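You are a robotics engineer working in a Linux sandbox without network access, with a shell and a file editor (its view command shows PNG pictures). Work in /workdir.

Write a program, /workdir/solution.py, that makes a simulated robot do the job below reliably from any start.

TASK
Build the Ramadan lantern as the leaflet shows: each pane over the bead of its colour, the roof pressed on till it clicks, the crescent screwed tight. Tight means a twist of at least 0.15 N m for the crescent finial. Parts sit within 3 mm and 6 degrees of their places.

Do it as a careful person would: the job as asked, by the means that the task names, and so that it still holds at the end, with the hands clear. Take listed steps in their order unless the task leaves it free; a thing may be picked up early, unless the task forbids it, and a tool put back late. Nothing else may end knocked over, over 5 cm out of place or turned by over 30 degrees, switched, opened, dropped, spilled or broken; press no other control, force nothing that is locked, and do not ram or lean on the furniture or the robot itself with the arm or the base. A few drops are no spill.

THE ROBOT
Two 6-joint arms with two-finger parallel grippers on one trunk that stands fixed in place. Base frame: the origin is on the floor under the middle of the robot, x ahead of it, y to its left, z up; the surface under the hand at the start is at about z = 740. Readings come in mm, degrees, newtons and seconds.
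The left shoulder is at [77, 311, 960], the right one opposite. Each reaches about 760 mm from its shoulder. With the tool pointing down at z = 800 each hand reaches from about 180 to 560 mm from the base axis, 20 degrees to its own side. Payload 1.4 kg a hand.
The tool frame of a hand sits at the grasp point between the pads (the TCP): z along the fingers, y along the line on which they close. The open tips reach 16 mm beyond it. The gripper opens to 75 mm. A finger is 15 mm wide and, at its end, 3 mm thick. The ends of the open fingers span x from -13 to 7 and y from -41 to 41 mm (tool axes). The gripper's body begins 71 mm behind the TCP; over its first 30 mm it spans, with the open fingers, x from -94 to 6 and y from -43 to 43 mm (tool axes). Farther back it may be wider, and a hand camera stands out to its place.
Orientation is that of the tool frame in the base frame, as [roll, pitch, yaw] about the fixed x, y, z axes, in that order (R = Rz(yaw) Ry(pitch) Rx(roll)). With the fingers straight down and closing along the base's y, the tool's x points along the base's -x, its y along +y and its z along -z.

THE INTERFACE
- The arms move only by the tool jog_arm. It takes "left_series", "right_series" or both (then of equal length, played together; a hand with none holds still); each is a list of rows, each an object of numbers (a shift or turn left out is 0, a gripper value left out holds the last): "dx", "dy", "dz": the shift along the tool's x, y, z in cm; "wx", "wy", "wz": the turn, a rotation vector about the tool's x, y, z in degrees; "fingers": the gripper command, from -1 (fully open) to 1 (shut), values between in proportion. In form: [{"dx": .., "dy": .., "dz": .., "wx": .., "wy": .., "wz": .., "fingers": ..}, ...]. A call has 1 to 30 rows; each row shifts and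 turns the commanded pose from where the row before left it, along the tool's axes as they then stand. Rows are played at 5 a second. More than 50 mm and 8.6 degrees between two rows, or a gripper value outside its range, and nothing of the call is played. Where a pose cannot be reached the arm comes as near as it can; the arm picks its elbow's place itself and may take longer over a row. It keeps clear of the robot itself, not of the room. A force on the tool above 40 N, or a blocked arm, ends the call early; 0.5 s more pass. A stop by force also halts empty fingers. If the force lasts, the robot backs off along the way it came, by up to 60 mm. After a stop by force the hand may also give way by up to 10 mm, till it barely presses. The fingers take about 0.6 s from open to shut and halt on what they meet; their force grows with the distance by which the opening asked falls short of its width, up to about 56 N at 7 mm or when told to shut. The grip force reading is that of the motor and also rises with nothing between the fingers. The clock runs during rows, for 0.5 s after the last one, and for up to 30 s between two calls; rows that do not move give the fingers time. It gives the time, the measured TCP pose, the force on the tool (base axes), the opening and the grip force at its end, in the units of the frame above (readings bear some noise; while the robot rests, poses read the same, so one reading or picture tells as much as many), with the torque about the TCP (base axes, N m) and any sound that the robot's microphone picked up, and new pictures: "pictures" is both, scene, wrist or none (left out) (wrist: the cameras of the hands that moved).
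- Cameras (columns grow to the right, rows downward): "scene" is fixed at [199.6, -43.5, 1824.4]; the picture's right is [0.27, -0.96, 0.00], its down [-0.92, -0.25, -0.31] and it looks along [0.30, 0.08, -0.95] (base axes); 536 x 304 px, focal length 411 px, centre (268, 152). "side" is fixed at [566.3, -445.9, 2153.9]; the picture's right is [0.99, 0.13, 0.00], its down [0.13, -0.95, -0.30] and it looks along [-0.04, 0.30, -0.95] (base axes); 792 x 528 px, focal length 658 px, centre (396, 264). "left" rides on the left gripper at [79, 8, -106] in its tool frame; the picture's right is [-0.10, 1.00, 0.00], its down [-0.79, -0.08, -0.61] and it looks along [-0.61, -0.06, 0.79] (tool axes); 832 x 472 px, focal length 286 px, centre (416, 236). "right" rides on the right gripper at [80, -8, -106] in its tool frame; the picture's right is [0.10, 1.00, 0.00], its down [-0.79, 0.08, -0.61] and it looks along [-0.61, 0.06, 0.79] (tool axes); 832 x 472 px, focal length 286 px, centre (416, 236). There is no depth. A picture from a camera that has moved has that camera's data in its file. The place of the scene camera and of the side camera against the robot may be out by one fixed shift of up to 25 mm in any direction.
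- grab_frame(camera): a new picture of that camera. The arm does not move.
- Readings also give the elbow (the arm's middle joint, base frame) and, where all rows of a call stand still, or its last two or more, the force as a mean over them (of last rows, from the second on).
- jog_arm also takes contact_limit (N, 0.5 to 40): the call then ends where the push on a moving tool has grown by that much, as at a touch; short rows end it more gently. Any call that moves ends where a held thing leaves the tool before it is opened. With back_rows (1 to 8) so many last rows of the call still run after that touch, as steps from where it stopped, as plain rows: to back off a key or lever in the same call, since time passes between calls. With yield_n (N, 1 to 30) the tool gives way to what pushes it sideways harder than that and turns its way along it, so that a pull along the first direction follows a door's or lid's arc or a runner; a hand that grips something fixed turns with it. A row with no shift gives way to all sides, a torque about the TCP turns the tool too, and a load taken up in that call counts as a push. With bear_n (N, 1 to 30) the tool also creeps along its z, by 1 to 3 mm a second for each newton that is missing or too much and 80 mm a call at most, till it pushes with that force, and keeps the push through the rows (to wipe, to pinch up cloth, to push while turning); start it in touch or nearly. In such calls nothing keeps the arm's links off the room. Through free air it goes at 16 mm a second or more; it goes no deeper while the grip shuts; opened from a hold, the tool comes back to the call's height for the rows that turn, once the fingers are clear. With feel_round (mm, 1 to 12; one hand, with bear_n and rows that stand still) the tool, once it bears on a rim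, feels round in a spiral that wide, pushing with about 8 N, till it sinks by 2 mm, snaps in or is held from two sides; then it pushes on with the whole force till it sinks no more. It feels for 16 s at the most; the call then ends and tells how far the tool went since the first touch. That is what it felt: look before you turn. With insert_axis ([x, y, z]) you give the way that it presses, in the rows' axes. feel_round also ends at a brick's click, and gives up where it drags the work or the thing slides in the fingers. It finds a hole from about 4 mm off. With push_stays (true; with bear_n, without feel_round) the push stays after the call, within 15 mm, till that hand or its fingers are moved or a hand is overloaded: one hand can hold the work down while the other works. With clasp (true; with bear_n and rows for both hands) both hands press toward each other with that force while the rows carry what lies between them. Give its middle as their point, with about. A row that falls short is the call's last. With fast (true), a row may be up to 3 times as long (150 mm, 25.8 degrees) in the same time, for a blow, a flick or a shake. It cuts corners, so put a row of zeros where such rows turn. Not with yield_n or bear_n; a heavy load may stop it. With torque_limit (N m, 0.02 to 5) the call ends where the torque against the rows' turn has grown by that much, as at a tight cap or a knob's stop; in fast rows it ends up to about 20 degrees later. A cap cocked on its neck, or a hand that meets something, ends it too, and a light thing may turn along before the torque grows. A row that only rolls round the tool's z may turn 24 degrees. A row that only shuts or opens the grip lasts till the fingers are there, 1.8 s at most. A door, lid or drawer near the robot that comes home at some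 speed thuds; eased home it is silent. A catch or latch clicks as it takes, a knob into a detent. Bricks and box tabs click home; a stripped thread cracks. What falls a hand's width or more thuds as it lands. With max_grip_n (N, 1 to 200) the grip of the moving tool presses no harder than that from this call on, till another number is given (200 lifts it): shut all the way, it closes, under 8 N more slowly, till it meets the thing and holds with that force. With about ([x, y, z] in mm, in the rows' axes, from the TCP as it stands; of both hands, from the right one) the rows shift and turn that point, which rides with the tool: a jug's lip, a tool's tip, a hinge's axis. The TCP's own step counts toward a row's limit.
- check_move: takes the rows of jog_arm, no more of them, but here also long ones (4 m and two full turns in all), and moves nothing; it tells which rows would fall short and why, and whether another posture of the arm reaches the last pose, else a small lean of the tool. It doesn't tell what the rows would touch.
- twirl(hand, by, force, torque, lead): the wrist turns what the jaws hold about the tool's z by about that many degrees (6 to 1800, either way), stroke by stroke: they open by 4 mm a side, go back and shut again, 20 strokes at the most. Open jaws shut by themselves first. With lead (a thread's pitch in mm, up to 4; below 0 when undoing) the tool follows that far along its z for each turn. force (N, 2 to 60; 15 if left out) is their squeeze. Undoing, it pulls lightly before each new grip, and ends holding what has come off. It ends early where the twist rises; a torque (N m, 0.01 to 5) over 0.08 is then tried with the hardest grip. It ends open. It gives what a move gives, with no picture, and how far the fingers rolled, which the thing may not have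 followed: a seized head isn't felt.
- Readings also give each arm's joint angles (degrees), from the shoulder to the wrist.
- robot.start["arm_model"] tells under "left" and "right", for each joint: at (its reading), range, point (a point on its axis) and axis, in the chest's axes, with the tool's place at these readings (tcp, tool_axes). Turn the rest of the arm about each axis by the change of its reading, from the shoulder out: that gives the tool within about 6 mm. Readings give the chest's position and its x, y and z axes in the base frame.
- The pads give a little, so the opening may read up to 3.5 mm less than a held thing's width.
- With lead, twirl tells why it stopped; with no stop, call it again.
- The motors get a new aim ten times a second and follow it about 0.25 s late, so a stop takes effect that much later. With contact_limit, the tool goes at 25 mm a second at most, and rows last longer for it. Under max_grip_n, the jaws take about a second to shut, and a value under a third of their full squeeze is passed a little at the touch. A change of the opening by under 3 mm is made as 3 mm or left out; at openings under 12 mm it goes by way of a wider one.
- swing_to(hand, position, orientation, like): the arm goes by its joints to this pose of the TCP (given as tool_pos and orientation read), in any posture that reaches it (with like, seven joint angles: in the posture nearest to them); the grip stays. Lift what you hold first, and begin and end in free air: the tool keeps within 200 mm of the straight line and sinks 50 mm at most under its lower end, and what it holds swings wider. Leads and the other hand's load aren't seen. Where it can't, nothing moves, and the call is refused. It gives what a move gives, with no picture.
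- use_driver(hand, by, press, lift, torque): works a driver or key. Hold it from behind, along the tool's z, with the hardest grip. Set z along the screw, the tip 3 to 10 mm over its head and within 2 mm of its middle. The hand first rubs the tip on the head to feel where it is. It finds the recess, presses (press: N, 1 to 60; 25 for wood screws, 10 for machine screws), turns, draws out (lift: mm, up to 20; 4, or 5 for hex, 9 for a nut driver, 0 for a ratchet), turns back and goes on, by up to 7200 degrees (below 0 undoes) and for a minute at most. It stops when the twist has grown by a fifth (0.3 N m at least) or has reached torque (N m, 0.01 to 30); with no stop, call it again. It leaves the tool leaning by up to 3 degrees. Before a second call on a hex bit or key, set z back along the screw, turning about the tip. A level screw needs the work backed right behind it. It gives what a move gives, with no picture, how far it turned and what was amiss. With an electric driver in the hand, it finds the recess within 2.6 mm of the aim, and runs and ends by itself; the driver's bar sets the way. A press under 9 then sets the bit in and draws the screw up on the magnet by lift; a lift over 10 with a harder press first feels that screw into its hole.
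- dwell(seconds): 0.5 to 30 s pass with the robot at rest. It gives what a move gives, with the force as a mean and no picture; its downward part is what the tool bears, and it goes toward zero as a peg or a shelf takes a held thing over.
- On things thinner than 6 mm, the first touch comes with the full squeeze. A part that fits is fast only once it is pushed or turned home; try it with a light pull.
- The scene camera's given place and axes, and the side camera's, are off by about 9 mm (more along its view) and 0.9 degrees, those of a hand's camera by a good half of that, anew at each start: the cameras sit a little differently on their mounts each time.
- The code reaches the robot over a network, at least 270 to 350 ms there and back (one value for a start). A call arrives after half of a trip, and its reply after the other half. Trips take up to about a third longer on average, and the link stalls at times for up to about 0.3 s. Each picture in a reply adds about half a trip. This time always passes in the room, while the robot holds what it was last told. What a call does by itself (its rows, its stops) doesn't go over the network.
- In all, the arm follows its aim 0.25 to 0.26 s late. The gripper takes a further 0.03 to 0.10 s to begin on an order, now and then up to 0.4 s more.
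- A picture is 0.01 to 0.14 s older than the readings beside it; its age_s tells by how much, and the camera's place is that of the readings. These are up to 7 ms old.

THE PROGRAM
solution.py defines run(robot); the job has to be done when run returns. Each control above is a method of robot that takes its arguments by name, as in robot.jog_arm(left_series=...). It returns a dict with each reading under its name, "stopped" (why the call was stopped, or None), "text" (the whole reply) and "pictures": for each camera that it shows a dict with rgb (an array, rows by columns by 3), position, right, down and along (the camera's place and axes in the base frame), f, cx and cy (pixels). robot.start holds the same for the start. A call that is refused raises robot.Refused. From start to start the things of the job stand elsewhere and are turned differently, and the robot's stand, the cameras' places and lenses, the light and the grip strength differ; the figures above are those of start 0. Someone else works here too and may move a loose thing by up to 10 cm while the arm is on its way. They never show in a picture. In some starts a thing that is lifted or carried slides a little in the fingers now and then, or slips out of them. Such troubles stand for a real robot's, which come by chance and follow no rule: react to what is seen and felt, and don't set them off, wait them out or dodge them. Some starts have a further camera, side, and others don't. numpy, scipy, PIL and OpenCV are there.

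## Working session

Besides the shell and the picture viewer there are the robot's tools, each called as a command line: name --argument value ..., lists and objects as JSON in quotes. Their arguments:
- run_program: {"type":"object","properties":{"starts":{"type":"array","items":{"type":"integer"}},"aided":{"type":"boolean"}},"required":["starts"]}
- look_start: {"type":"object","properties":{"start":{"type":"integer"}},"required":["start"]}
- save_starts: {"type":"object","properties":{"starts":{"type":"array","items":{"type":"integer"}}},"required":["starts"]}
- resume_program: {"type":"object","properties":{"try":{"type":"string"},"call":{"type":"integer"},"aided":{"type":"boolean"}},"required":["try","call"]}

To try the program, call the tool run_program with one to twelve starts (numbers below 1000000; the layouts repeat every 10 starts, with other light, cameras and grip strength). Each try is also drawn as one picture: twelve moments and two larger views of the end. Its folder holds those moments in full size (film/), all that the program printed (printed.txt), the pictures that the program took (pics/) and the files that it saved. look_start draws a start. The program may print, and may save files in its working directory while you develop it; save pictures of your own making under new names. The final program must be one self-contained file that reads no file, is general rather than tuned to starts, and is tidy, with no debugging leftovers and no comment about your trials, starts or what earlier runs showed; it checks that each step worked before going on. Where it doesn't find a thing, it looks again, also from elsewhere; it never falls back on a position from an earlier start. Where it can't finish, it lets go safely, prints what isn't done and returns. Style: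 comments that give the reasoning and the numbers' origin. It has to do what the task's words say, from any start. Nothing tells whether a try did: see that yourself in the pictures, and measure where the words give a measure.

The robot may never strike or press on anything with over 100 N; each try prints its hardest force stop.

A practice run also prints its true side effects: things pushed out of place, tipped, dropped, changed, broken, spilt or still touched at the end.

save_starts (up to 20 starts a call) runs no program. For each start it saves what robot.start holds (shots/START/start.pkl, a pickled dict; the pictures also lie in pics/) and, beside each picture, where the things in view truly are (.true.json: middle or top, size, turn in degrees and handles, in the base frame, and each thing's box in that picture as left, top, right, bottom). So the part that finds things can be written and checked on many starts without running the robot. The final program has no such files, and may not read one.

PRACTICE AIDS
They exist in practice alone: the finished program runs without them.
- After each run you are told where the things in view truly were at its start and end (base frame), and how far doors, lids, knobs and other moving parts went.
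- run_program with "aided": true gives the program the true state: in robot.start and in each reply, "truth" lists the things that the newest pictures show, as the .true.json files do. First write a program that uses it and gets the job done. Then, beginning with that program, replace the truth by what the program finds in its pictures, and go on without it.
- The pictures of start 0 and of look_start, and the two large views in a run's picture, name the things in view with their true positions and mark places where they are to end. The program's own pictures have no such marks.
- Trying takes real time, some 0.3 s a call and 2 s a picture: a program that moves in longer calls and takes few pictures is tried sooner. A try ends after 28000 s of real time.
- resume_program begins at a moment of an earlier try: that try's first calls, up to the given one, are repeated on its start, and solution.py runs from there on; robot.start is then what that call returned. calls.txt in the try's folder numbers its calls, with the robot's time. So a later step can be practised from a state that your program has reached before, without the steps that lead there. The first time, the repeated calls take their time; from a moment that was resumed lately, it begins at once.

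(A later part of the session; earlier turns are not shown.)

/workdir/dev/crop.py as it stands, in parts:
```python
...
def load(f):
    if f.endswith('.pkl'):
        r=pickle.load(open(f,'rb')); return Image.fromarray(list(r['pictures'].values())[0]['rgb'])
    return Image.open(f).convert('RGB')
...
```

```bash
cd /workdir; python3 - <<'E'
import pickle,glob,numpy as np
np.set_printoptions(precision=1,suppress=True,linewidth=200)
for f in sorted(glob.glob('runs/*/log.pkl')):
    log=pickle.load(open(f,'rb')); print(f)
    n=len(log)//2
    for a,b in list(zip(log[:n],log[n:]))[::1 if 'start1' in f else 3]:
        print(np.delete(a[1]-log[0][1],2),np.delete(a[1]-a[2],2),'|',np.delete(b[1]-b[2],2))
E
```

```text
runs/008_start1/log.pkl
[0. 0. 0. 0. 0. 0.] [ 0.   0.6 -0.4 -0.   0.3  0.2] | [ 0.2  0.5  0.1 -0.1  0.5  0.2]
[0.2 0.2 0.3 0.3 0.3 0.3] [ 0.1  0.5 -0.1 -0.   0.4  0.2] | [ 0.2  0.6 -0.1  0.2  0.2  0.1]
[0.4 0.4 0.6 0.6 0.6 0.6] [ 0.3  0.7 -0.   0.3  0.4  0.1] | [ 0.4  0.7 -0.2  0.4  0.5  0.4]
[0.6 0.6 0.9 0.9 0.9 0.9] [ 0.4  0.8 -0.1  0.6  0.4  0.4] | [ 0.2  0.7 -0.   0.5  0.2  0.1]
[0.8 0.8 1.2 1.2 1.2 1.2] [ 0.1  0.8 -0.2  0.6  0.1  0.1] | [ 0.1  0.5 -0.1  0.4  0.3  0.4]
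[1.1 1.  1.5 1.5 1.5 1.5] [ 0.3  0.5 -0.   0.4  0.4  0.3] | [0.1 0.5 0.1 0.4 0.1 0.1]
[1.3 1.3 1.8 1.8 1.8 1.8] [ 0.3  0.6 -0.2  0.5  0.3  0.2] | [ 0.2  0.5 -0.   0.5  0.4  0.4]
[1.5 1.5 2.1 2.1 2.1 2.1] [ 0.3  0.8 -0.2  0.7  0.4  0.6] | [0.1 0.3 0.1 0.1 0.2 0.1]
[1.7 1.7 2.4 2.4 2.4 2.4] [ 0.2  0.6 -0.2  0.5  0.1  0.3] | [0.2 0.5 0.1 0.3 0.5 0.4]
[1.5 1.5 2.1 2.1 2.1 2.1] [-0.1  0.5 -0.5  0.1 -0.1  0. ] | [ 0.1  0.3 -0.2 -0.   0.2  0.1]
[1.3 1.3 1.8 1.8 1.8 1.8] [-0.1  0.1 -0.3 -0.3 -0.3 -0.3] | [-0.1  0.  -0.4 -0.2 -0.1 -0.2]
[1.1 1.  1.5 1.5 1.5 1.5] [-0.2 -0.1 -0.4 -0.3 -0.4 -0.2] | [-0.1 -0.2 -0.5 -0.3 -0.2 -0.1]
[0.8 0.8 1.2 1.2 1.2 1.2] [-0.3 -0.3 -0.6 -0.3 -0.5 -0.5] | [-0.1 -0.3 -0.6 -0.3 -0.3 -0.4]
[0.6 0.6 0.9 0.9 0.9 0.9] [-0.2 -0.5 -0.8 -0.3 -0.2 -0.3] | [-0.1 -0.4 -0.5 -0.3 -0.2 -0.3]
[0.4 0.4 0.6 0.6 0.6 0.6] [-0.3 -0.6 -0.6 -0.4 -0.2 -0.3] | [-0.2 -0.4 -0.5 -0.4 -0.2 -0.2]
[0.2 0.2 0.3 0.3 0.3 0.3] [-0.4 -0.4 -0.6 -0.2 -0.4 -0.5] | [-0.2 -0.6 -0.4 -0.4 -0.2 -0.3]
[0. 0. 0. 0. 0. 0.] [-0.1 -0.5 -0.7 -0.3 -0.  -0.1] | [-0.1 -0.3 -0.7 -0.2 -0.1  0. ]
[-0.2 -0.2 -0.3 -0.3 -0.3 -0.3] [-0.3 -0.4 -0.6 -0.3 -0.3 -0.3] | [ 0.  -0.4 -0.6 -0.3 -0.  -0.2]
[-0.4 -0.4 -0.6 -0.6 -0.6 -0.6] [-0.4 -0.3 -0.8 -0.2 -0.4 -0.2] | [-0.1 -0.1 -0.7 -0.1 -0.   0. ]
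[-0.6 -0.6 -0.9 -0.9 -0.9 -0.9] [-0.5 -0.2 -0.7 -0.2 -0.4 -0.6] | [-0.3 -0.3 -0.5 -0.3 -0.4 -0.4]
[-0.8 -0.8 -1.2 -1.2 -1.2 -1.2] [-0.2 -0.3 -0.8 -0.3  0.1 -0.3] | [-0.2 -0.5 -0.6 -0.3 -0.1 -0.1]
[-0.8 -0.8 -1.2 -1.2 -1.2 -1.2] [-0.2 -0.3 -0.8 -0.3  0.1 -0.3] | [-0.1 -0.5 -0.6 -0.3 -0.  -0.1]
[-0.8 -0.8 -1.2 -1.2 -1.2 -1.2] [-0.2 -0.3 -0.8 -0.3  0.1 -0.3] | [-0.1 -0.5 -0.6 -0.3 -0.  -0.1]
[-0.6 -0.6 -0.9 -0.9 -0.9 -0.9] [ 0.  -0.  -0.5 -0.   0.2  0. ] | [ 0.  -0.1 -0.3 -0.   0.2  0.2]
[-0.4 -0.4 -0.6 -0.6 -0.6 -0.6] [ 0.   0.2 -0.2  0.3  0.1  0. ] | [ 0.   0.1 -0.   0.3  0.2  0.2]
[-0.2 -0.2 -0.3 -0.3 -0.3 -0.3] [ 0.1  0.4  0.1  0.4 -0.   0. ] | [0.2 0.2 0.2 0.1 0.4 0.2]
[0. 0. 0. 0. 0. 0.] [0.2 0.5 0.1 0.3 0.3 0.2] | [0.2 0.4 0.1 0.2 0.3 0.4]
[0.2 0.2 0.3 0.3 0.3 0.3] [ 0.1  0.6 -0.   0.4  0.1  0. ] | [ 0.3  0.6 -0.1  0.5  0.6  0.4]
[0.4 0.4 0.6 0.6 0.6 0.6] [ 0.3  0.6 -0.   0.4  0.2  0.3] | [0.3 0.5 0.1 0.4 0.3 0.1]
[0.4 0.4 0.6 0.6 0.6 0.6] [ 0.2  0.6 -0.   0.4  0.1  0.3] | [0.2 0.5 0.1 0.3 0.2 0.1]
[ 0.6  0.3  0.7 -0.   1.   2.2] [ 0.1  0.4 -0.2  0.2  0.1  0.3] | [-0.5 -0.7  0.2  0.1 -0.5  0.4]
[ 1.7 -0.6 -0.   0.  -1.8  1.9] [ 0.3 -0.3 -0.7 -0.1 -0.1  0.1] | [-0.2 -0.1 -0.5 -0.  -0.2  0.3]
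[ 0.2 -1.5 -0.4  0.5 -0.5  1.7] [-0.3 -0.1 -0.7  0.3  0.3 -0. ] | [-0.2  0.1 -0.7  0.2  0.4  0.2]
[ 1.9 -2.3  0.7  0.6 -1.4  0.6] [ 0.2 -0.4  0.3  0.3 -0.2 -0.2] | [ 0.3  0.7 -0.5 -0.3  0.2 -0.4]
[ 1.3 -2.   0.4  0.4 -0.7  0.9] [-0.2 -0.1 -0.1  0.1  0.1 -0.1] | [-0.4  0.6 -0.5 -0.3  0.2 -0.1]
[ 1.7 -2.8  1.4  2.2 -2.3  2.7] [ 0.1 -0.3 -0.   0.6 -0.4  0.1] | [ 0.3  0.4  0.2  0.3 -0.3  0.4]
[ 3.3 -1.8  1.   4.   0.1  4.9] [ 0.1  0.4 -0.4  0.5  0.2  0.3] | [ 0.3  0.7  0.3  0.3 -0.3 -0.4]
[ 4.9 -1.4  1.   4.8 -1.5  5.4] [-0.   0.7 -0.5  0.4 -0.5 -0.1] | [ 0.2 -0.4 -0.1  0.1 -0.2 -0. ]
[ 6.2  0.7 -1.   3.4 -5.  10.6] [ 0.1  0.6 -0.7 -0.4 -0.4  0.2] | [ 0.1 -0.4 -0.4 -0.4 -0.2  0.4]
[ 4.7  1.7  3.8  7.4 -3.1  4. ] [-0.2  0.3  0.5 -0.   0.2 -0.1] | [-0.3 -0.5  0.1  0.1  0.  -0.2]
[ 4.9  3.7  1.9 12.9 -7.   2. ] [-0.2  0.4 -0.7  0.1 -0.3 -0.3] | [ 0.2  0.5 -0.   0.8  0.1  0.1]
[ 7.7  3.9  2.5 11.  -8.2 -1.3] [ 0.2  0.6 -0.3 -0.2 -0.4 -0.1] | [-0.3 -0.7 -0.2  0.1 -0.4 -0.6]
[ 3.9  5.8  6.4  8.7 -3.1 -2.2] [-0.1  0.3  0.8 -0.8  0.4 -0.1] | [ 0.1 -0.5  0.5 -0.1  0.2 -0.2]
[ 8.6  4.5  7.1 11.8 -2.6 -3.9] [ 0.3 -0.5  0.6 -0.2  0.2 -0.2] | [-0.3 -0.5  0.4 -0.1  0.   0.4]
runs/008_start4/log.pkl
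[0. 0. 0. 0. 0. 0.] [ 0.  -0.2 -0.1 -0.   0.3 -0.3] | [ 0.1  0.5  0.1 -0.1  0.6  0. ]
[0.6 0.6 0.9 0.9 0.9 0.9] [ 0.2  0.3 -0.  -0.1  0.4  0.3] | [ 0.1  0.7 -0.2  0.3  0.1  0.1]
[1.3 1.3 1.8 1.8 1.8 1.8] [ 0.1  0.5 -0.   0.2 -0.   0.1] | [ 0.3  0.4 -0.   0.4  0.3  0.3]
[1.5 1.5 2.1 2.1 2.1 2.1] [ 0.   0.3 -0.  -0.2 -0.  -0.1] | [ 0.2  0.3 -0.2 -0.   0.2  0.2]
[0.8 0.8 1.2 1.2 1.2 1.2] [-0.1 -0.3 -0.5 -0.1 -0.2 -0.2] | [-0.  -0.3 -0.5 -0.4 -0.2 -0.2]
[0.2 0.2 0.3 0.3 0.3 0.3] [-0.1 -0.2 -0.3 -0.  -0.1 -0.4] | [-0.2 -0.3 -0.2 -0.4 -0.3 -0.3]
[-0.4 -0.4 -0.6 -0.6 -0.6 -0.6] [-0.1 -0.4 -0.5 -0.2 -0.  -0.3] | [-0.1 -0.4 -0.6 -0.4 -0.1 -0.2]
[-0.8 -0.8 -1.2 -1.2 -1.2 -1.2] [-0.1 -0.6 -0.6 -0.3 -0.  -0.1] | [-0.2 -0.7 -0.6 -0.2 -0.2 -0.4]
[-0.4 -0.4 -0.6 -0.6 -0.6 -0.6] [ 0.   0.1 -0.1  0.1  0.1  0. ] | [ 0.1 -0.2 -0.   0.3  0.2  0.2]
[0.2 0.2 0.3 0.3 0.3 0.3] [ 0.   0.7 -0.   0.3  0.1  0.2] | [ 0.1  0.4 -0.1  0.4  0.2  0. ]
[ 0.6  0.3  0.7 -0.   1.   2.2] [ 0.2  0.4  0.2 -0.1  0.1  0.2] | [-0.3 -0.5  0.2 -0.2 -0.2  0.2]
[ 1.9 -2.3  0.7  0.6 -1.4  0.6] [ 0.3 -0.3  0.1  0.1 -0.  -0.3] | [ 0.   0.8 -0.4 -0.5  0.1 -0.2]
[ 3.3 -1.8  1.   4.   0.1  4.9] [ 0.4  0.3 -0.1  0.3  0.5  0.6] | [ 0.1  0.8  0.1  0.3 -0.5 -0.5]
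[ 4.7  1.7  3.8  7.4 -3.1  4. ] [0.3 0.8 0.1 0.4 0.3 0.2] | [-0.4 -0.2  0.1 -0.1 -0.1 -0.4]
[ 3.9  5.8  6.4  8.7 -3.1 -2.2] [-0.1  0.5  0.   0.   0.1 -0.2] | [ 0.4 -0.4  0.6 -0.5  0.6  0.3]
```

```bash
cd /workdir; ls; ls dev runs shots; cat dev/kin.py
```

```text
dev
pics
runs
shots
solution.py
start0
tools_show.py
dev:
Troof.pkl
Ts.pkl
Ts2.pkl
base.py
cal1.py
crop.py
ex1.py
ex2.py
ex3.py
ex4.py
ex5.py
geo2.py
geo_frame.py
geo_roof.py
kin.py
mont.py
vis0.py

runs:
002_start3
003_start0
004_start7
006_start27
007_start27
008_start1
008_start4

shots:
0
1
10
11
12
13
14
15
16
17
18
19
2
27
28
3
37
38
4
47
48
5
57
58
6
67
7
77
8
87
9
97
import numpy as np, math
from scipy.spatial.transform import Rotation as Rot
def unit(v):
    v=np.asarray(v,float); return v/np.linalg.norm(v)
def rv(v,deg=True): return Rot.from_rotvec(np.asarray(v,float),degrees=deg).as_matrix()
def Rz(a): return rv([0,0,a])
def Ry(a): return rv([0,a,0])
def Rx(a): return rv([a,0,0])
def logR(R): return Rot.from_matrix(R).as_rotvec(degrees=True)
def rpy(o): return Rot.from_euler('xyz',o,degrees=True).as_matrix()
def to_rpy(R): return Rot.from_matrix(R).as_euler('xyz',degrees=True)
DOWN=np.diag([-1.,1,-1])
L1,L2,BEND,L3,L4,OFF=264.0,252.2,13.76,74.0,166.1,44.5
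def ik(side,p,R):
    s=1 if side=='left' else -1
    W=np.asarray(p)-L4*R[:,2]-OFF*R[:,0]-np.array([60,300*s,960.])
    h=math.degrees(math.atan2(W[1],W[0])); r=math.hypot(W[0],W[1])-20
    Rl=Rz(-h)@R; z=Rl[:,2]
    lat=math.degrees(math.asin(np.clip(z[1],-1,1)))
    pitch=math.degrees(math.atan2(z[0],z[2]))%360
    if pitch>315: pitch-=360
    a=r-L3*math.sin(math.radians(pitch)); b=W[2]-L3*math.cos(math.radians(pitch))
    d=math.hypot(a,b)
    c=(d*d-L1*L1-L2*L2)/(2*L1*L2)
    e=math.degrees(math.acos(np.clip(c,-1,1)))
    q2=math.degrees(math.atan2(a,b)-math.atan2(L2*math.sin(math.radians(e)),L1+L2*math.cos(math.radians(e))))
    q4=e+BEND; q5=pitch-q2-q4
    M=(Ry(pitch)@Rx(-lat)).T@Rl
    roll=math.degrees(math.atan2(M[1,0],M[0,0]))
    q=np.array([-s*h,q2,0,q4,q5,90+s*lat,-s*roll])
    margin=min(L1+L2-d, 88-abs(q5), 88-abs(lat),118-abs(roll),175-q4,118-q2,q2+88)
    return q,margin,d
def fk(side,q):
    s=1 if side=='left' else -1
    R=Rz(-s*q[0]); p=np.array([60,300*s,960.])+R@[20,0,0]
    p=p+R@Ry(q[1])@[0,0,L1]; p=p+R@Ry(q[1]+q[3]-BEND)@[0,0,L2]
    R=R@Ry(q[1]+q[3]+q[4]); p=p+R@[0,0,L3]
    R=R@Rx(-s*(q[5]-90))@Rz(-s*q[6])
    return p+R@[OFF,0,L4],R
```

```bash
cd /workdir; cat dev/base.py; cat dev/vis0.py
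```

```text
import pickle, os
np.set_printoptions(precision=1,suppress=True,linewidth=200)
class Arm:
    def __init__(s,robot,side):
        s.r=robot; s.side=side; s.take(robot.start); s.cp,s.cR=s.p.copy(),s.R.copy(); s.log=[]
    def take(s,rep):
        s.rep=rep; s.p=np.array(rep[s.side+'_tool_pos'],float); s.R=rpy(rep[s.side+'_orientation'])
        s.q=np.array(rep[s.side+'_joint angles']); s.w=rep[s.side+'_width']; s.f=np.array(rep[s.side+'_ft_force'])
    def rows(s,p0,R0,p,R,mm=40,deg=8):
        w=logR(R0.T@R); n=max(1,math.ceil(np.linalg.norm(p-p0)/mm),math.ceil(np.linalg.norm(w)/deg))
        out=[]
        for i in range(n):
            d=(R0@rv(w*i/n)).T@(p-p0)/n/10
            out.append(dict(dx=d[0],dy=d[1],dz=d[2],wx=w[0]/n,wy=w[1]/n,wz=w[2]/n))
        return [{k:float(v) for k,v in r.items()} for r in out]
    def jog(s,rows,**kw):
        rep=s.r.jog_arm(**{s.side+'_series':rows},**kw); s.take(rep); return rep
    def shot(s,name):
        rep=s.jog([{}],pictures='wrist'); rep['pictures']={s.side:rep['pictures'][s.side]}
        pickle.dump(rep,open(f'{name}.pkl','wb')); return rep
    def go(s,p,R,mm=40,deg=8,frm='cmd',**kw):
        p=np.array(p,float)
        rows=s.rows(*((s.cp,s.cR) if frm=='cmd' else (s.p,s.R)),p,R,mm,deg)
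        for i in range(0,len(rows),30): rep=s.jog(rows[i:i+30],**kw)
        s.cp,s.cR=p,R
        if rep['stopped'] and 'now the measured' in rep['stopped']: s.cp,s.cR=s.p.copy(),s.R.copy()
        print(s.side,'t',rep['time'],'go',p,'err',s.p-p,logR(s.R@R.T),'q',s.q,'f',s.f,rep['stopped'],'margin %.0f'%ik(s.side,p,R)[1])
        return rep
    def snap(s,name,cam=None):
        rep=s.r.grab_frame(camera=cam or s.side)
        pickle.dump(rep,open(f'{name}.pkl','wb')); return rep
def look_pose(side,eye,target,yaw=None):
    """tool pose with the camera at eye, and the picture's upper middle on target"""
    z=unit(np.array(target,float)-eye)
    h=math.degrees(math.atan2(z[1],z[0])) if yaw is None else yaw
    zl=Rz(-h)@z
    R=Rz(h)@Ry(math.degrees(math.atan2(zl[0],zl[2]))+17)
    return np.array(eye)-R@[80,0,-106],R
def truth(rep,name): return [t for t in rep['truth'] if t['name']==name]
def orbit(target,dist,az,el,row=17):
    """camera at dist from target, looking along azimuth az, el degrees below the horizon; target 'row' deg off tool z"""
    R=Rz(az)@Ry(90+el+row)
    d=Rz(az)@Ry(90+el)@[0,0,1]
    return np.array(target,float)-dist*d-R@[80,0,-106],R
def safe_go(A,p,R,**kw):
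    if ik(A.side,p,R)[1]<0: print('skip',p,ik(A.side,p,R)); return False
    A.go(p,R,**kw); return True
def settle(A,p,R,n=3,**kw):
    """iterate the command till the reading is at p,R"""
    p=np.array(p,float); A.go(p,R,**kw)
    for i in range(n):
        e=p-A.p; w=logR(R@A.R.T)
        if np.linalg.norm(e)<1.5: break
        A.go(A.cp+0.8*e,rv(0.8*w)@A.cR)
def goq(A,q,**kw):
    p,R=fk(A.side,q); rows=A.rows(A.cp,A.cR,p,R)+[{}]*kw.pop('wait',0)
    A.jog(rows,**kw); A.cp,A.cR=p,R
import cv2, pickle, glob
from scipy.spatial import ConvexHull
from scipy.optimize import least_squares
def T_(R=np.eye(3),p=(0,0,0)):
    T=np.eye(4); T[:3,:3]=R; T[:3,3]=p; return T
def inv(T): return T_(T[:3,:3].T,-T[:3,:3].T@T[:3,3])
def app(T,P): return np.asarray(P,float)@T[:3,:3].T+T[:3,3]
def twist(x): return T_(rv(x[3:]),x[:3])
class Pic:
    def __init__(s,d):
        s.rgb=d['rgb']; s.f=d['f']; s.c=np.array([d['cx']-.5,d['cy']-.5])
        U,_,V=np.linalg.svd(np.c_[d['right'],d['down'],d['along']]); s.T=T_(U@V,d['position'])
        g=np.log(cv2.GaussianBlur(s.rgb.astype(np.float32),(0,0),.6)+18)
        s.feat=np.dstack([g.mean(2),(g[...,0]-g[...,1])*1.4,((g[...,0]+g[...,1])/2-g[...,2])*1.2])
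        s.blind=np.zeros(s.rgb.shape[:2],np.uint8)
    def px(s,Pc): return Pc[...,:2]/Pc[...,2:]*s.f+s.c
class Model:
    def __init__(s): s.P=[];s.D=[];s.solids=[];s.lathes=[];s.tag=[]
    def line(s,a,b,step=3,n=None,tag=0):
        a,b=np.array(a,float),np.array(b,float); n=n or max(1,round(np.linalg.norm(b-a)/step))
        for i in range(n): s.P.append(a+(b-a)*(i+.5)/n); s.D.append(unit(b-a)); s.tag.append(tag)
    def circle(s,c,r,n,R=np.eye(3),tag=0):
        for a in np.arange(n)*2*np.pi/n:
            s.P.append(c+R@[r*np.cos(a),r*np.sin(a),0]); s.D.append(R@[-np.sin(a),np.cos(a),0]); s.tag.append(tag)
    def solid(s,V):
        e=ConvexHull(np.array(V,float)).equations
        s.solids.append(e[np.unique(e.round(4),axis=0,return_index=True)[1]])
    def limb(s,a,b,n,tag=0):
        a,b=np.array(a,float),np.array(b,float); d=unit(b-a)
        for i in range(n): s.lathes.append([*(a+(b-a)*(i+.5)/n),*d,tag])
    def points(s,eye):
        P,D,tag=np.array(s.P).reshape(-1,3),np.array(s.D).reshape(-1,3),np.array(s.tag,int)
        ok=np.ones(len(P),bool)
        if s.lathes:
            r,z,dr,dz,tg=np.array(s.lathes).T
            c=(r+dr/dz*(eye[2]-z))/np.hypot(eye[0],eye[1]); o=abs(c)<1
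            for sg in (1,-1):
                a=np.arctan2(eye[1],eye[0])+sg*np.arccos(np.clip(c,-1,1))
                P=np.r_[P,np.c_[r*np.cos(a),r*np.sin(a),z]]; D=np.r_[D,np.c_[dr*np.cos(a),dr*np.sin(a),dz]]; ok=np.r_[ok,o]; tag=np.r_[tag,tg.astype(int)]
        return P,D,ok,tag
    def hidden(s,eye,P,shrink=.25):
        h=np.zeros(len(P),bool); d=P-eye
        for e in s.solids:
            a=e[:,:3]@eye+e[:,3]+shrink; b=d@e[:,:3].T; b[b==0]=1e-9; t=-a/b
            h|=np.where(b<0,t,0).max(1)<np.minimum(np.where(b>0,t,1).min(1),1)
        return h
def project(pic,T,P,D):
    Pc=app(T,P); u=pic.px(Pc); d=pic.px(Pc+.1*D@T[:3,:3].T)-u; l=np.linalg.norm(d,axis=1)+1e-9
    return Pc,u,np.c_[-d[:,1],d[:,0]]/l[:,None],l*Pc[:,2]/pic.f/.1
def seen(pic,T,model):
    eye=inv(T)[:3,3]; P,D,ok,tag=model.points(eye); Pc,u,n,l=project(pic,T,P,D); H,W=pic.blind.shape
    ok&=(Pc[:,2]>15)&(u[:,0]>2)&(u[:,0]<W-3)&(u[:,1]>2)&(u[:,1]<H-3)&(l>.15)
    i=np.flatnonzero(ok); i=i[pic.blind[u[i,1].astype(int),u[i,0].astype(int)]==0]
    i=i[~model.hidden(eye,P[i])]
    return i,P[i],D[i],u[i],n[i]
def peaks(pic,u,n,reach,K=4):
    s=np.arange(-reach-1,reach+1.01,.5); t=np.c_[n[:,1],-n[:,0]]; prof=0
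    for k in (-1.5,0,1.5):
        q=(u[:,None]+s[None,:,None]*n[:,None]+k*t[:,None]).astype(np.float32)
        prof=prof+cv2.remap(pic.feat,q[...,0],q[...,1],cv2.INTER_CUBIC,borderMode=cv2.BORDER_REPLICATE)/3
    g=np.linalg.norm(prof[:,2:]-prof[:,:-2],axis=2); a,b,c=g[:,:-2],g[:,1:-1],g[:,2:]
    top=np.where((b>a)&(b>=c),b,0); j=np.argsort(-top,1)[:,:K]; tk=lambda x:np.take_along_axis(x,j,1)
    pos=s[2:-2][j]+.25*tk(a-c)/np.minimum(tk(a-2*b+c),-1e-6)
    st=tk(top); return pos,st**2/(st**2+.07**2)
def fit(pic,T,model,sig=(6,4,2.5,1.5,1,.8),prior=(20,20,20,6,6,6)):
    T0=T.copy(); W0=np.diag(1/np.array(prior,float)**2); x=np.zeros(6)
    for sg in sig:
        i,P,D,u,n=seen(pic,T,model)
        if len(i)<8: return T,0,None
        pos,st=peaks(pic,u,n,max(3,round(2.5*sg)))
        c=P.mean(0)
        for it in range(5):
            Pc=app(T,P); r=((pic.px(Pc)-u)*n).sum(1)
            w=st*np.exp(-.5*((pos-r[:,None])/sg)**2); S=w.sum(1); e=(w*pos).sum(1)/(S+1e-9)-r; w=S/(S+.2)
            g=np.c_[n,-(n*Pc[:,:2]).sum(1)/Pc[:,2]]*(pic.f/Pc[:,2:])@T[:3,:3]
            J=np.c_[g,np.cross(P,g)*np.pi/180]; d=inv(T0)@T; x=np.r_[d[:3,3],logR(d[:3,:3])]
            Hs=J.T@(J*w[:,None])/sg**2/4+W0
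            T=T@twist(np.linalg.solve(Hs,J.T@(w*e)/sg**2/4-W0@x))
    return T,w.mean(),dict(i=i,u=u+n*(e+r)[:,None],n=n,w=w,H=Hs,e=e)
def overlay(pic,T,model,box=None,sc=3,img=None,col=(0,255,255)):
    i,P,D,u,n=seen(pic,T,model)
    if box is None: box=(*np.maximum(u.min(0)-15,0).astype(int),*(u.max(0)+15).astype(int))
    if img is None: img=cv2.resize((255*(pic.rgb[box[1]:box[3],box[0]:box[2]]/255.)**.7).astype(np.uint8),None,fx=sc,fy=sc,interpolation=cv2.INTER_CUBIC)
    for a,b in zip(u,n):
        q=(a-box[:2]+.5)*sc-.5; t=np.array([b[1],-b[0]])*1.5
        cv2.line(img,tuple(((q-t)*16).astype(int)),tuple(((q+t)*16).astype(int)),col,1,cv2.LINE_AA,4)
    return img
def sheet(ims,nc,out):
    w=max(i.shape[1] for i in ims); h=max(i.shape[0] for i in ims); W=np.zeros((h*((len(ims)+nc-1)//nc),w*nc,3),np.uint8)
    for k,i in enumerate(ims): W[(k//nc)*h:(k//nc)*h+i.shape[0],(k%nc)*w:(k%nc)*w+i.shape[1]]=i
    cv2.imwrite(out,W[...,::-1])
def loadpic(f):
    r=pickle.load(open(f,'rb')); side,d=list(r['pictures'].items())[0]; p=Pic(d); p.rep=r; p.side=side
    dark=(cv2.GaussianBlur(p.rgb,(0,0),1.5).astype(int)); m=((dark.max(2)<85)&(dark.max(2)-dark.min(2)<14)).astype(np.uint8); m[:180]=0
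    p.blind=cv2.dilate(cv2.morphologyEx(m,cv2.MORPH_OPEN,np.ones((3,3))),np.ones((7,7))); p.blind[345:,150:680]=1
    return p
def tpose(rep,name,dz,near=None):
    ts=[t for t in rep['truth'] if t['name']==name]
    if not ts: return None
    t=ts[0] if near is None else min(ts,key=lambda t:np.linalg.norm(np.array(t['centre'][:2])-near))
    return T_(Rz(t['yaw']),np.array(t['centre'])-[0,0,dz])
def bundle(make,par,free,pics,Ts,rounds=4,sig=(2,1.2,.8)):
    for rd in range(rounds):
        m=make(par); obs=[]
        for k,p in enumerate(pics):
            Ts[k],sc,o=fit(p,Ts[k],m,sig=sig); o['sc']=sc; obs.append(o)
        ms=[make({**par,f:par[f]+.02}) for f in free]; A=np.eye(len(free))*.05; b=np.zeros(len(free))
        for p,T,o in zip(pics,Ts,obs):
            eye=inv(T)[:3,3]; P=m.points(eye)[0][o['i']]; res=lambda T,P:((p.px(app(T,P))-o['u'])*o['n']).sum(1)
            r=res(T,P); Jp=np.array([(res(T@twist(np.eye(6)[j]*.01),P)-r)/.01 for j in range(6)]).T
            Jq=np.array([(res(T,mm.points(eye)[0][o['i']])-r)/.02 for mm in ms]).T; w=o['w'][:,None]
            Jq=Jq-Jp@np.linalg.solve(Jp.T@(w*Jp)+1e-4*np.eye(6),Jp.T@(w*Jq)); A+=Jq.T@(w*Jq); b-=Jq.T@(o['w']*r)
        for f,d in zip(free,np.linalg.solve(A,b)): par[f]+=float(np.clip(1.3*d,-1.5,1.5))
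    print({k:round(v,2) for k,v in par.items()},'scores',np.round([o['sc'] for o in obs],2))
    return par
```

```bash
cd /workdir; cat dev/geo_frame.py dev/geo_roof.py dev/cal1.py dev/crop.py tools_show.py
```

```text
exec(open('kin.py').read()); exec(open('vis0.py').read())
np.set_printoptions(precision=2,suppress=True,linewidth=200)
t30=math.tan(math.pi/6)
def make(p):
    g=type('g',(),p); m=Model()
    m.solid([Rz(60*k)@[a*t30,a,z] for k in range(6) for a,z in ((75,0),(75,g.h0),(g.A1,g.H1))])
    for k in range(6):
        R=Rz(60*k); L=lambda a,b,n:m.line(R@a,R@b,n=n)
        L([-75*t30,75,g.h0],[75*t30,75,g.h0],20); L([-75*t30,75,0],[75*t30,75,0],20); L([75*t30,75,0],[75*t30,75,g.h0],2); L([-g.A1*t30,g.A1,g.H1],[g.A1*t30,g.A1,g.H1],14)
        L([75*t30,75,g.h0],[g.A1*t30,g.A1,g.H1],5); L([g.Ao*t30,g.Ao,g.H1],[g.Ao*t30,g.Ao,128],16); L([g.Ai*t30,g.Ai,g.H1],[g.Ai*t30,g.Ai,g.Hi],8)
        sl=math.degrees(math.atan2(g.H1-g.h0,75-g.A1))
        for s in (1,-1):
            for A,sg,so,H in ((g.Ao,-1,g.so,128),(g.Ai,1,g.si,g.Hi)):
                prof=[(A,g.H1),(A,H),(A+sg*g.t2,H),(A+sg*g.t,H-g.hc),(A+sg*g.t,g.H1)]
                m.solid([R@[s*x,a,z] for a,z in prof for x in (so,a*t30)])
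                L([s*so,A,g.H1],[s*so,A,H],16); L([s*so,A+sg*g.t,g.H1],[s*so,A+sg*g.t,H-g.hc],16)
                L([s*so,A,H],[s*A*t30,A,H],4); L([s*so,A+sg*g.t,H-g.hc],[s*g.sc,A+sg*g.t,H-g.hc],2)
                L([s*so,A,g.H1],[s*A*t30,A,g.H1],2)
            a,b=g.Ai+g.t,g.Ao-g.t
            m.solid([R@[s*x,y,z] for y in (a,b) for x,z in ((g.sc,g.H1),(g.sc,128-g.hc),(y*t30,g.H1),(y*t30,128))])
    m.circle(np.array([0,0,g.Hs]),g.rs,20); m.circle(np.array([0,0,g.Hs]),g.ri,20); m.circle(np.array([0,0,g.H1]),g.rs,20); m.limb((g.rs,g.H1),(g.rs,g.Hs),5)
    m.solid([Rz(a)@[g.rs,0,z] for a in range(0,360,20) for z in (g.H1,g.Hs)])
    return m
par=dict(h0=1,A1=61,H1=22,Ao=57.4,Ai=46.6,Hi=128,so=19,si=19,t=3,t2=.8,hc=6,sc=26.3,Ab=68.5,Hb=12,rb=7,Hs=44,rs=13,ri=11)
fs=sorted(glob.glob('../runs/007_start27/frame*.pkl'))
pics=[loadpic(f) for f in fs]; Ts=[inv(p.T)@tpose(p.rep,'lantern frame',64) for p in pics]
if __name__=='__main__':
    m=make(par); ims=[]
    for k in range(len(pics)):
        T0=Ts[k]; Ts[k],sc,o=fit(pics[k],Ts[k],m,sig=(12,9,6,4,3,2,1.5)); d=inv(T0)@Ts[k]; print(fs[k][-12:],round(sc,2),d[:3,3],logR(d[:3,:3]))
    pickle.dump(Ts,open('Ts.pkl','wb'))
    sheet([overlay(pics[k],Ts[k],m,(256,0,576,230),2.4) for k in (0,4,7,9)],2,'../pics/m.png')
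exec(open('kin.py').read()); exec(open('vis0.py').read())
np.set_printoptions(precision=2,suppress=True,linewidth=200)
t30=math.tan(math.pi/6)
Z=lambda z:np.array([0,0,z])
def lathe(m,prof,n=18): m.solid([Rz(a)@[r,0,z] for a in np.arange(n)*360/n for r,z in prof])
def make(p):
    g=type('g',(),p); m=Model(); A=g.A
    m.solid([Rz(60*k)@[a*t30,a,z] for k in range(6) for a,z in ((A,0),(A,g.hs),(g.a2,g.h2))])
    sl=math.degrees(math.atan2(g.h2-g.hs,A-g.a2))
    for k in range(6):
        R=Rz(60*k); L=lambda a,b,n:m.line(R@a,R@b,n=n)
        L([-A*t30,A,0],[A*t30,A,0],16); L([-A*t30,A,g.hs],[A*t30,A,g.hs],16); L([A*t30,A,0],[A*t30,A,g.hs],2); L([A*t30,A,g.hs],[g.a2*t30,g.a2,g.h2],16)
        for f,ss in ((g.f1,(-g.s1,0,g.s1)),(g.f2,(-g.s2,g.s2)),(g.f3,(0,))):
            for s in ss: m.circle(R@[s,A+(g.a2-A)*f/50,g.hs+(g.h2-g.hs)*f/50+.2],g.rh,6,R@Rx(-sl))
    for r,a,b in ((g.r1,g.h2,g.h3),(g.r2,g.h3,g.h4),(g.r3,g.h4,111)):
        m.limb((r,a),(r,b),16 if r<5 else 5); lathe(m,[(r,a),(r,b)])
        if r>5: m.circle(Z(b),r,24); m.circle(Z(a),r,24)
    m.circle(Z(112),g.r4,8)
    return m
par=dict(A=61,hs=9,a2=22,h2=45,f1=14,f2=25,f3=36,s1=12,s2=6,rh=2,r1=21,h3=59,r2=18,h4=64,r3=2.5,r4=1.5)
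fs=['../runs/007_start27/part%d.pkl'%k for k in (0,1,2)]+['../runs/004_start7/part%d.pkl'%k for k in (0,2,5,6,7)]
pics=[loadpic(f) for f in fs]; Ts=[inv(p.T)@T_(Rz(-101),[505,-421.5,752]) for p in pics]
if __name__=='__main__':
    free=[k for k in par if k!='A']
    for rd in range(3):
        m=make(par)
        for k in range(len(pics)):
            best=None
            for tr in range(12):
                T0=Ts[k]@twist(np.random.randn(6)*[5,5,3,1,1,2]/(1+2*rd))
                r=fit(pics[k],T0,m,sig=(10,8,6,4,3,2,1.3)[2*rd:])
                if best is None or r[1]>best[1]: best=r
            Ts[k]=best[0]
        bundle(make,par,free,pics,Ts,sig=(3,2,1.5) if rd<2 else (1.5,1,.7))
    bundle(make,par,free,pics,Ts,sig=(1.2,.8,.6))
    pickle.dump((par,Ts),open('Troof.pkl','wb')); m=make(par)
    sheet([overlay(pics[k],Ts[k],m,(286,20,546,270),2) for k in (0,1,2)],3,'../pics/m.png')
from geo_frame import *
par,Ts=pickle.load(open('Ts2.pkl','rb'))
_,Tr=pickle.load(open('Troof.pkl','rb'))
rp=[loadpic('../runs/007_start27/part%d.pkl'%k) for k in (0,1,2)]
def tool(p): return T_(rpy(p.rep['right_orientation']),p.rep['right_tool_pos'])
print(inv(tool(pics[0]))@pics[0].T); print(inv(tool(pics[7]))@pics[7].T)
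obs=[(p,T,0) for p,T in zip(pics,Ts)]+[(p,T,1) for p,T in zip(rp,Tr)]
def res(x,show=False):
    dq=np.insert(x[:6],2,0); out=[]
    O=[T_(Rz(116+x[12]),[420.3+x[13],-155+x[14],740]),T_(Rz(-101+x[15]),[505+x[16],-421.6+x[17],752])]
    for p,T,k in obs:
        q=np.array(p.rep['right_joint angles']); a=T_(*fk('right',q)[::-1]); b=T_(*fk('right',q+dq)[::-1])
        C=b@inv(a)@p.T@twist(x[6:12]); d=inv(O[k])@C@T@T_(p=[0,0,100]); e=np.r_[d[:3,3]-[0,0,100],logR(d[:3,:3])]
        if show: print(q,e)
        out+=list(e*[1,1,1,3,3,3])
    return np.r_[out,x[12:]/.4,x[6:9]/5,x[9:12]/.5,x[:6]/3]
s=least_squares(res,np.zeros(18)); print(s.x); res(s.x,True)
import sys,pickle
from PIL import Image
def load(f):
    if f.endswith('.pkl'):
        r=pickle.load(open(f,'rb')); return Image.fromarray(list(r['pictures'].values())[0]['rgb'])
    return Image.open(f).convert('RGB')
# crop.py out scale ncol gamma file:x0,y0,x1,y1 ...
out=sys.argv[1]; sc=float(sys.argv[2]); nc=int(sys.argv[3]); gam=float(sys.argv[4]); ims=[]
for a in sys.argv[5:]:
    f,_,b=a.partition(':'); im=load(f)
    if b: im=im.crop(tuple(map(int,b.split(','))))
    im=im.point(lambda v:int(255*(v/255)**gam))
    ims.append(im.resize((int(im.width*sc),int(im.height*sc)),Image.BICUBIC))
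w=max(i.width for i in ims); h=max(i.height for i in ims)
W=Image.new('RGB',(w*nc,h*((len(ims)+nc-1)//nc)))
for k,i in enumerate(ims): W.paste(i,((k%nc)*w,(k//nc)*h))
W.save(out)
import json,glob,pickle
for s in range(20):
    th={}
    allt=[]
    for f in sorted(glob.glob(f'shots/{s}/pics/*.true.json')):
        for t in json.load(open(f))['things']:
            k=(t['name'],tuple(t['centre']))
            if k not in th: th[k]=t
    st=pickle.load(open(f'shots/{s}/start.pkl','rb'))
    print('==',s, list(st['pictures']), st['left_tool_pos'], st['right_tool_pos'], st['chest position'])
    for k,t in sorted(th.items()):
        print('  ',t['name'],t['centre'],t['size'],t['yaw'],t['tilt'],t['foot_top_z'], {a:b for a,b in t.items() if a not in('name','centre','size','yaw','tilt','foot_top_z','box')})
```

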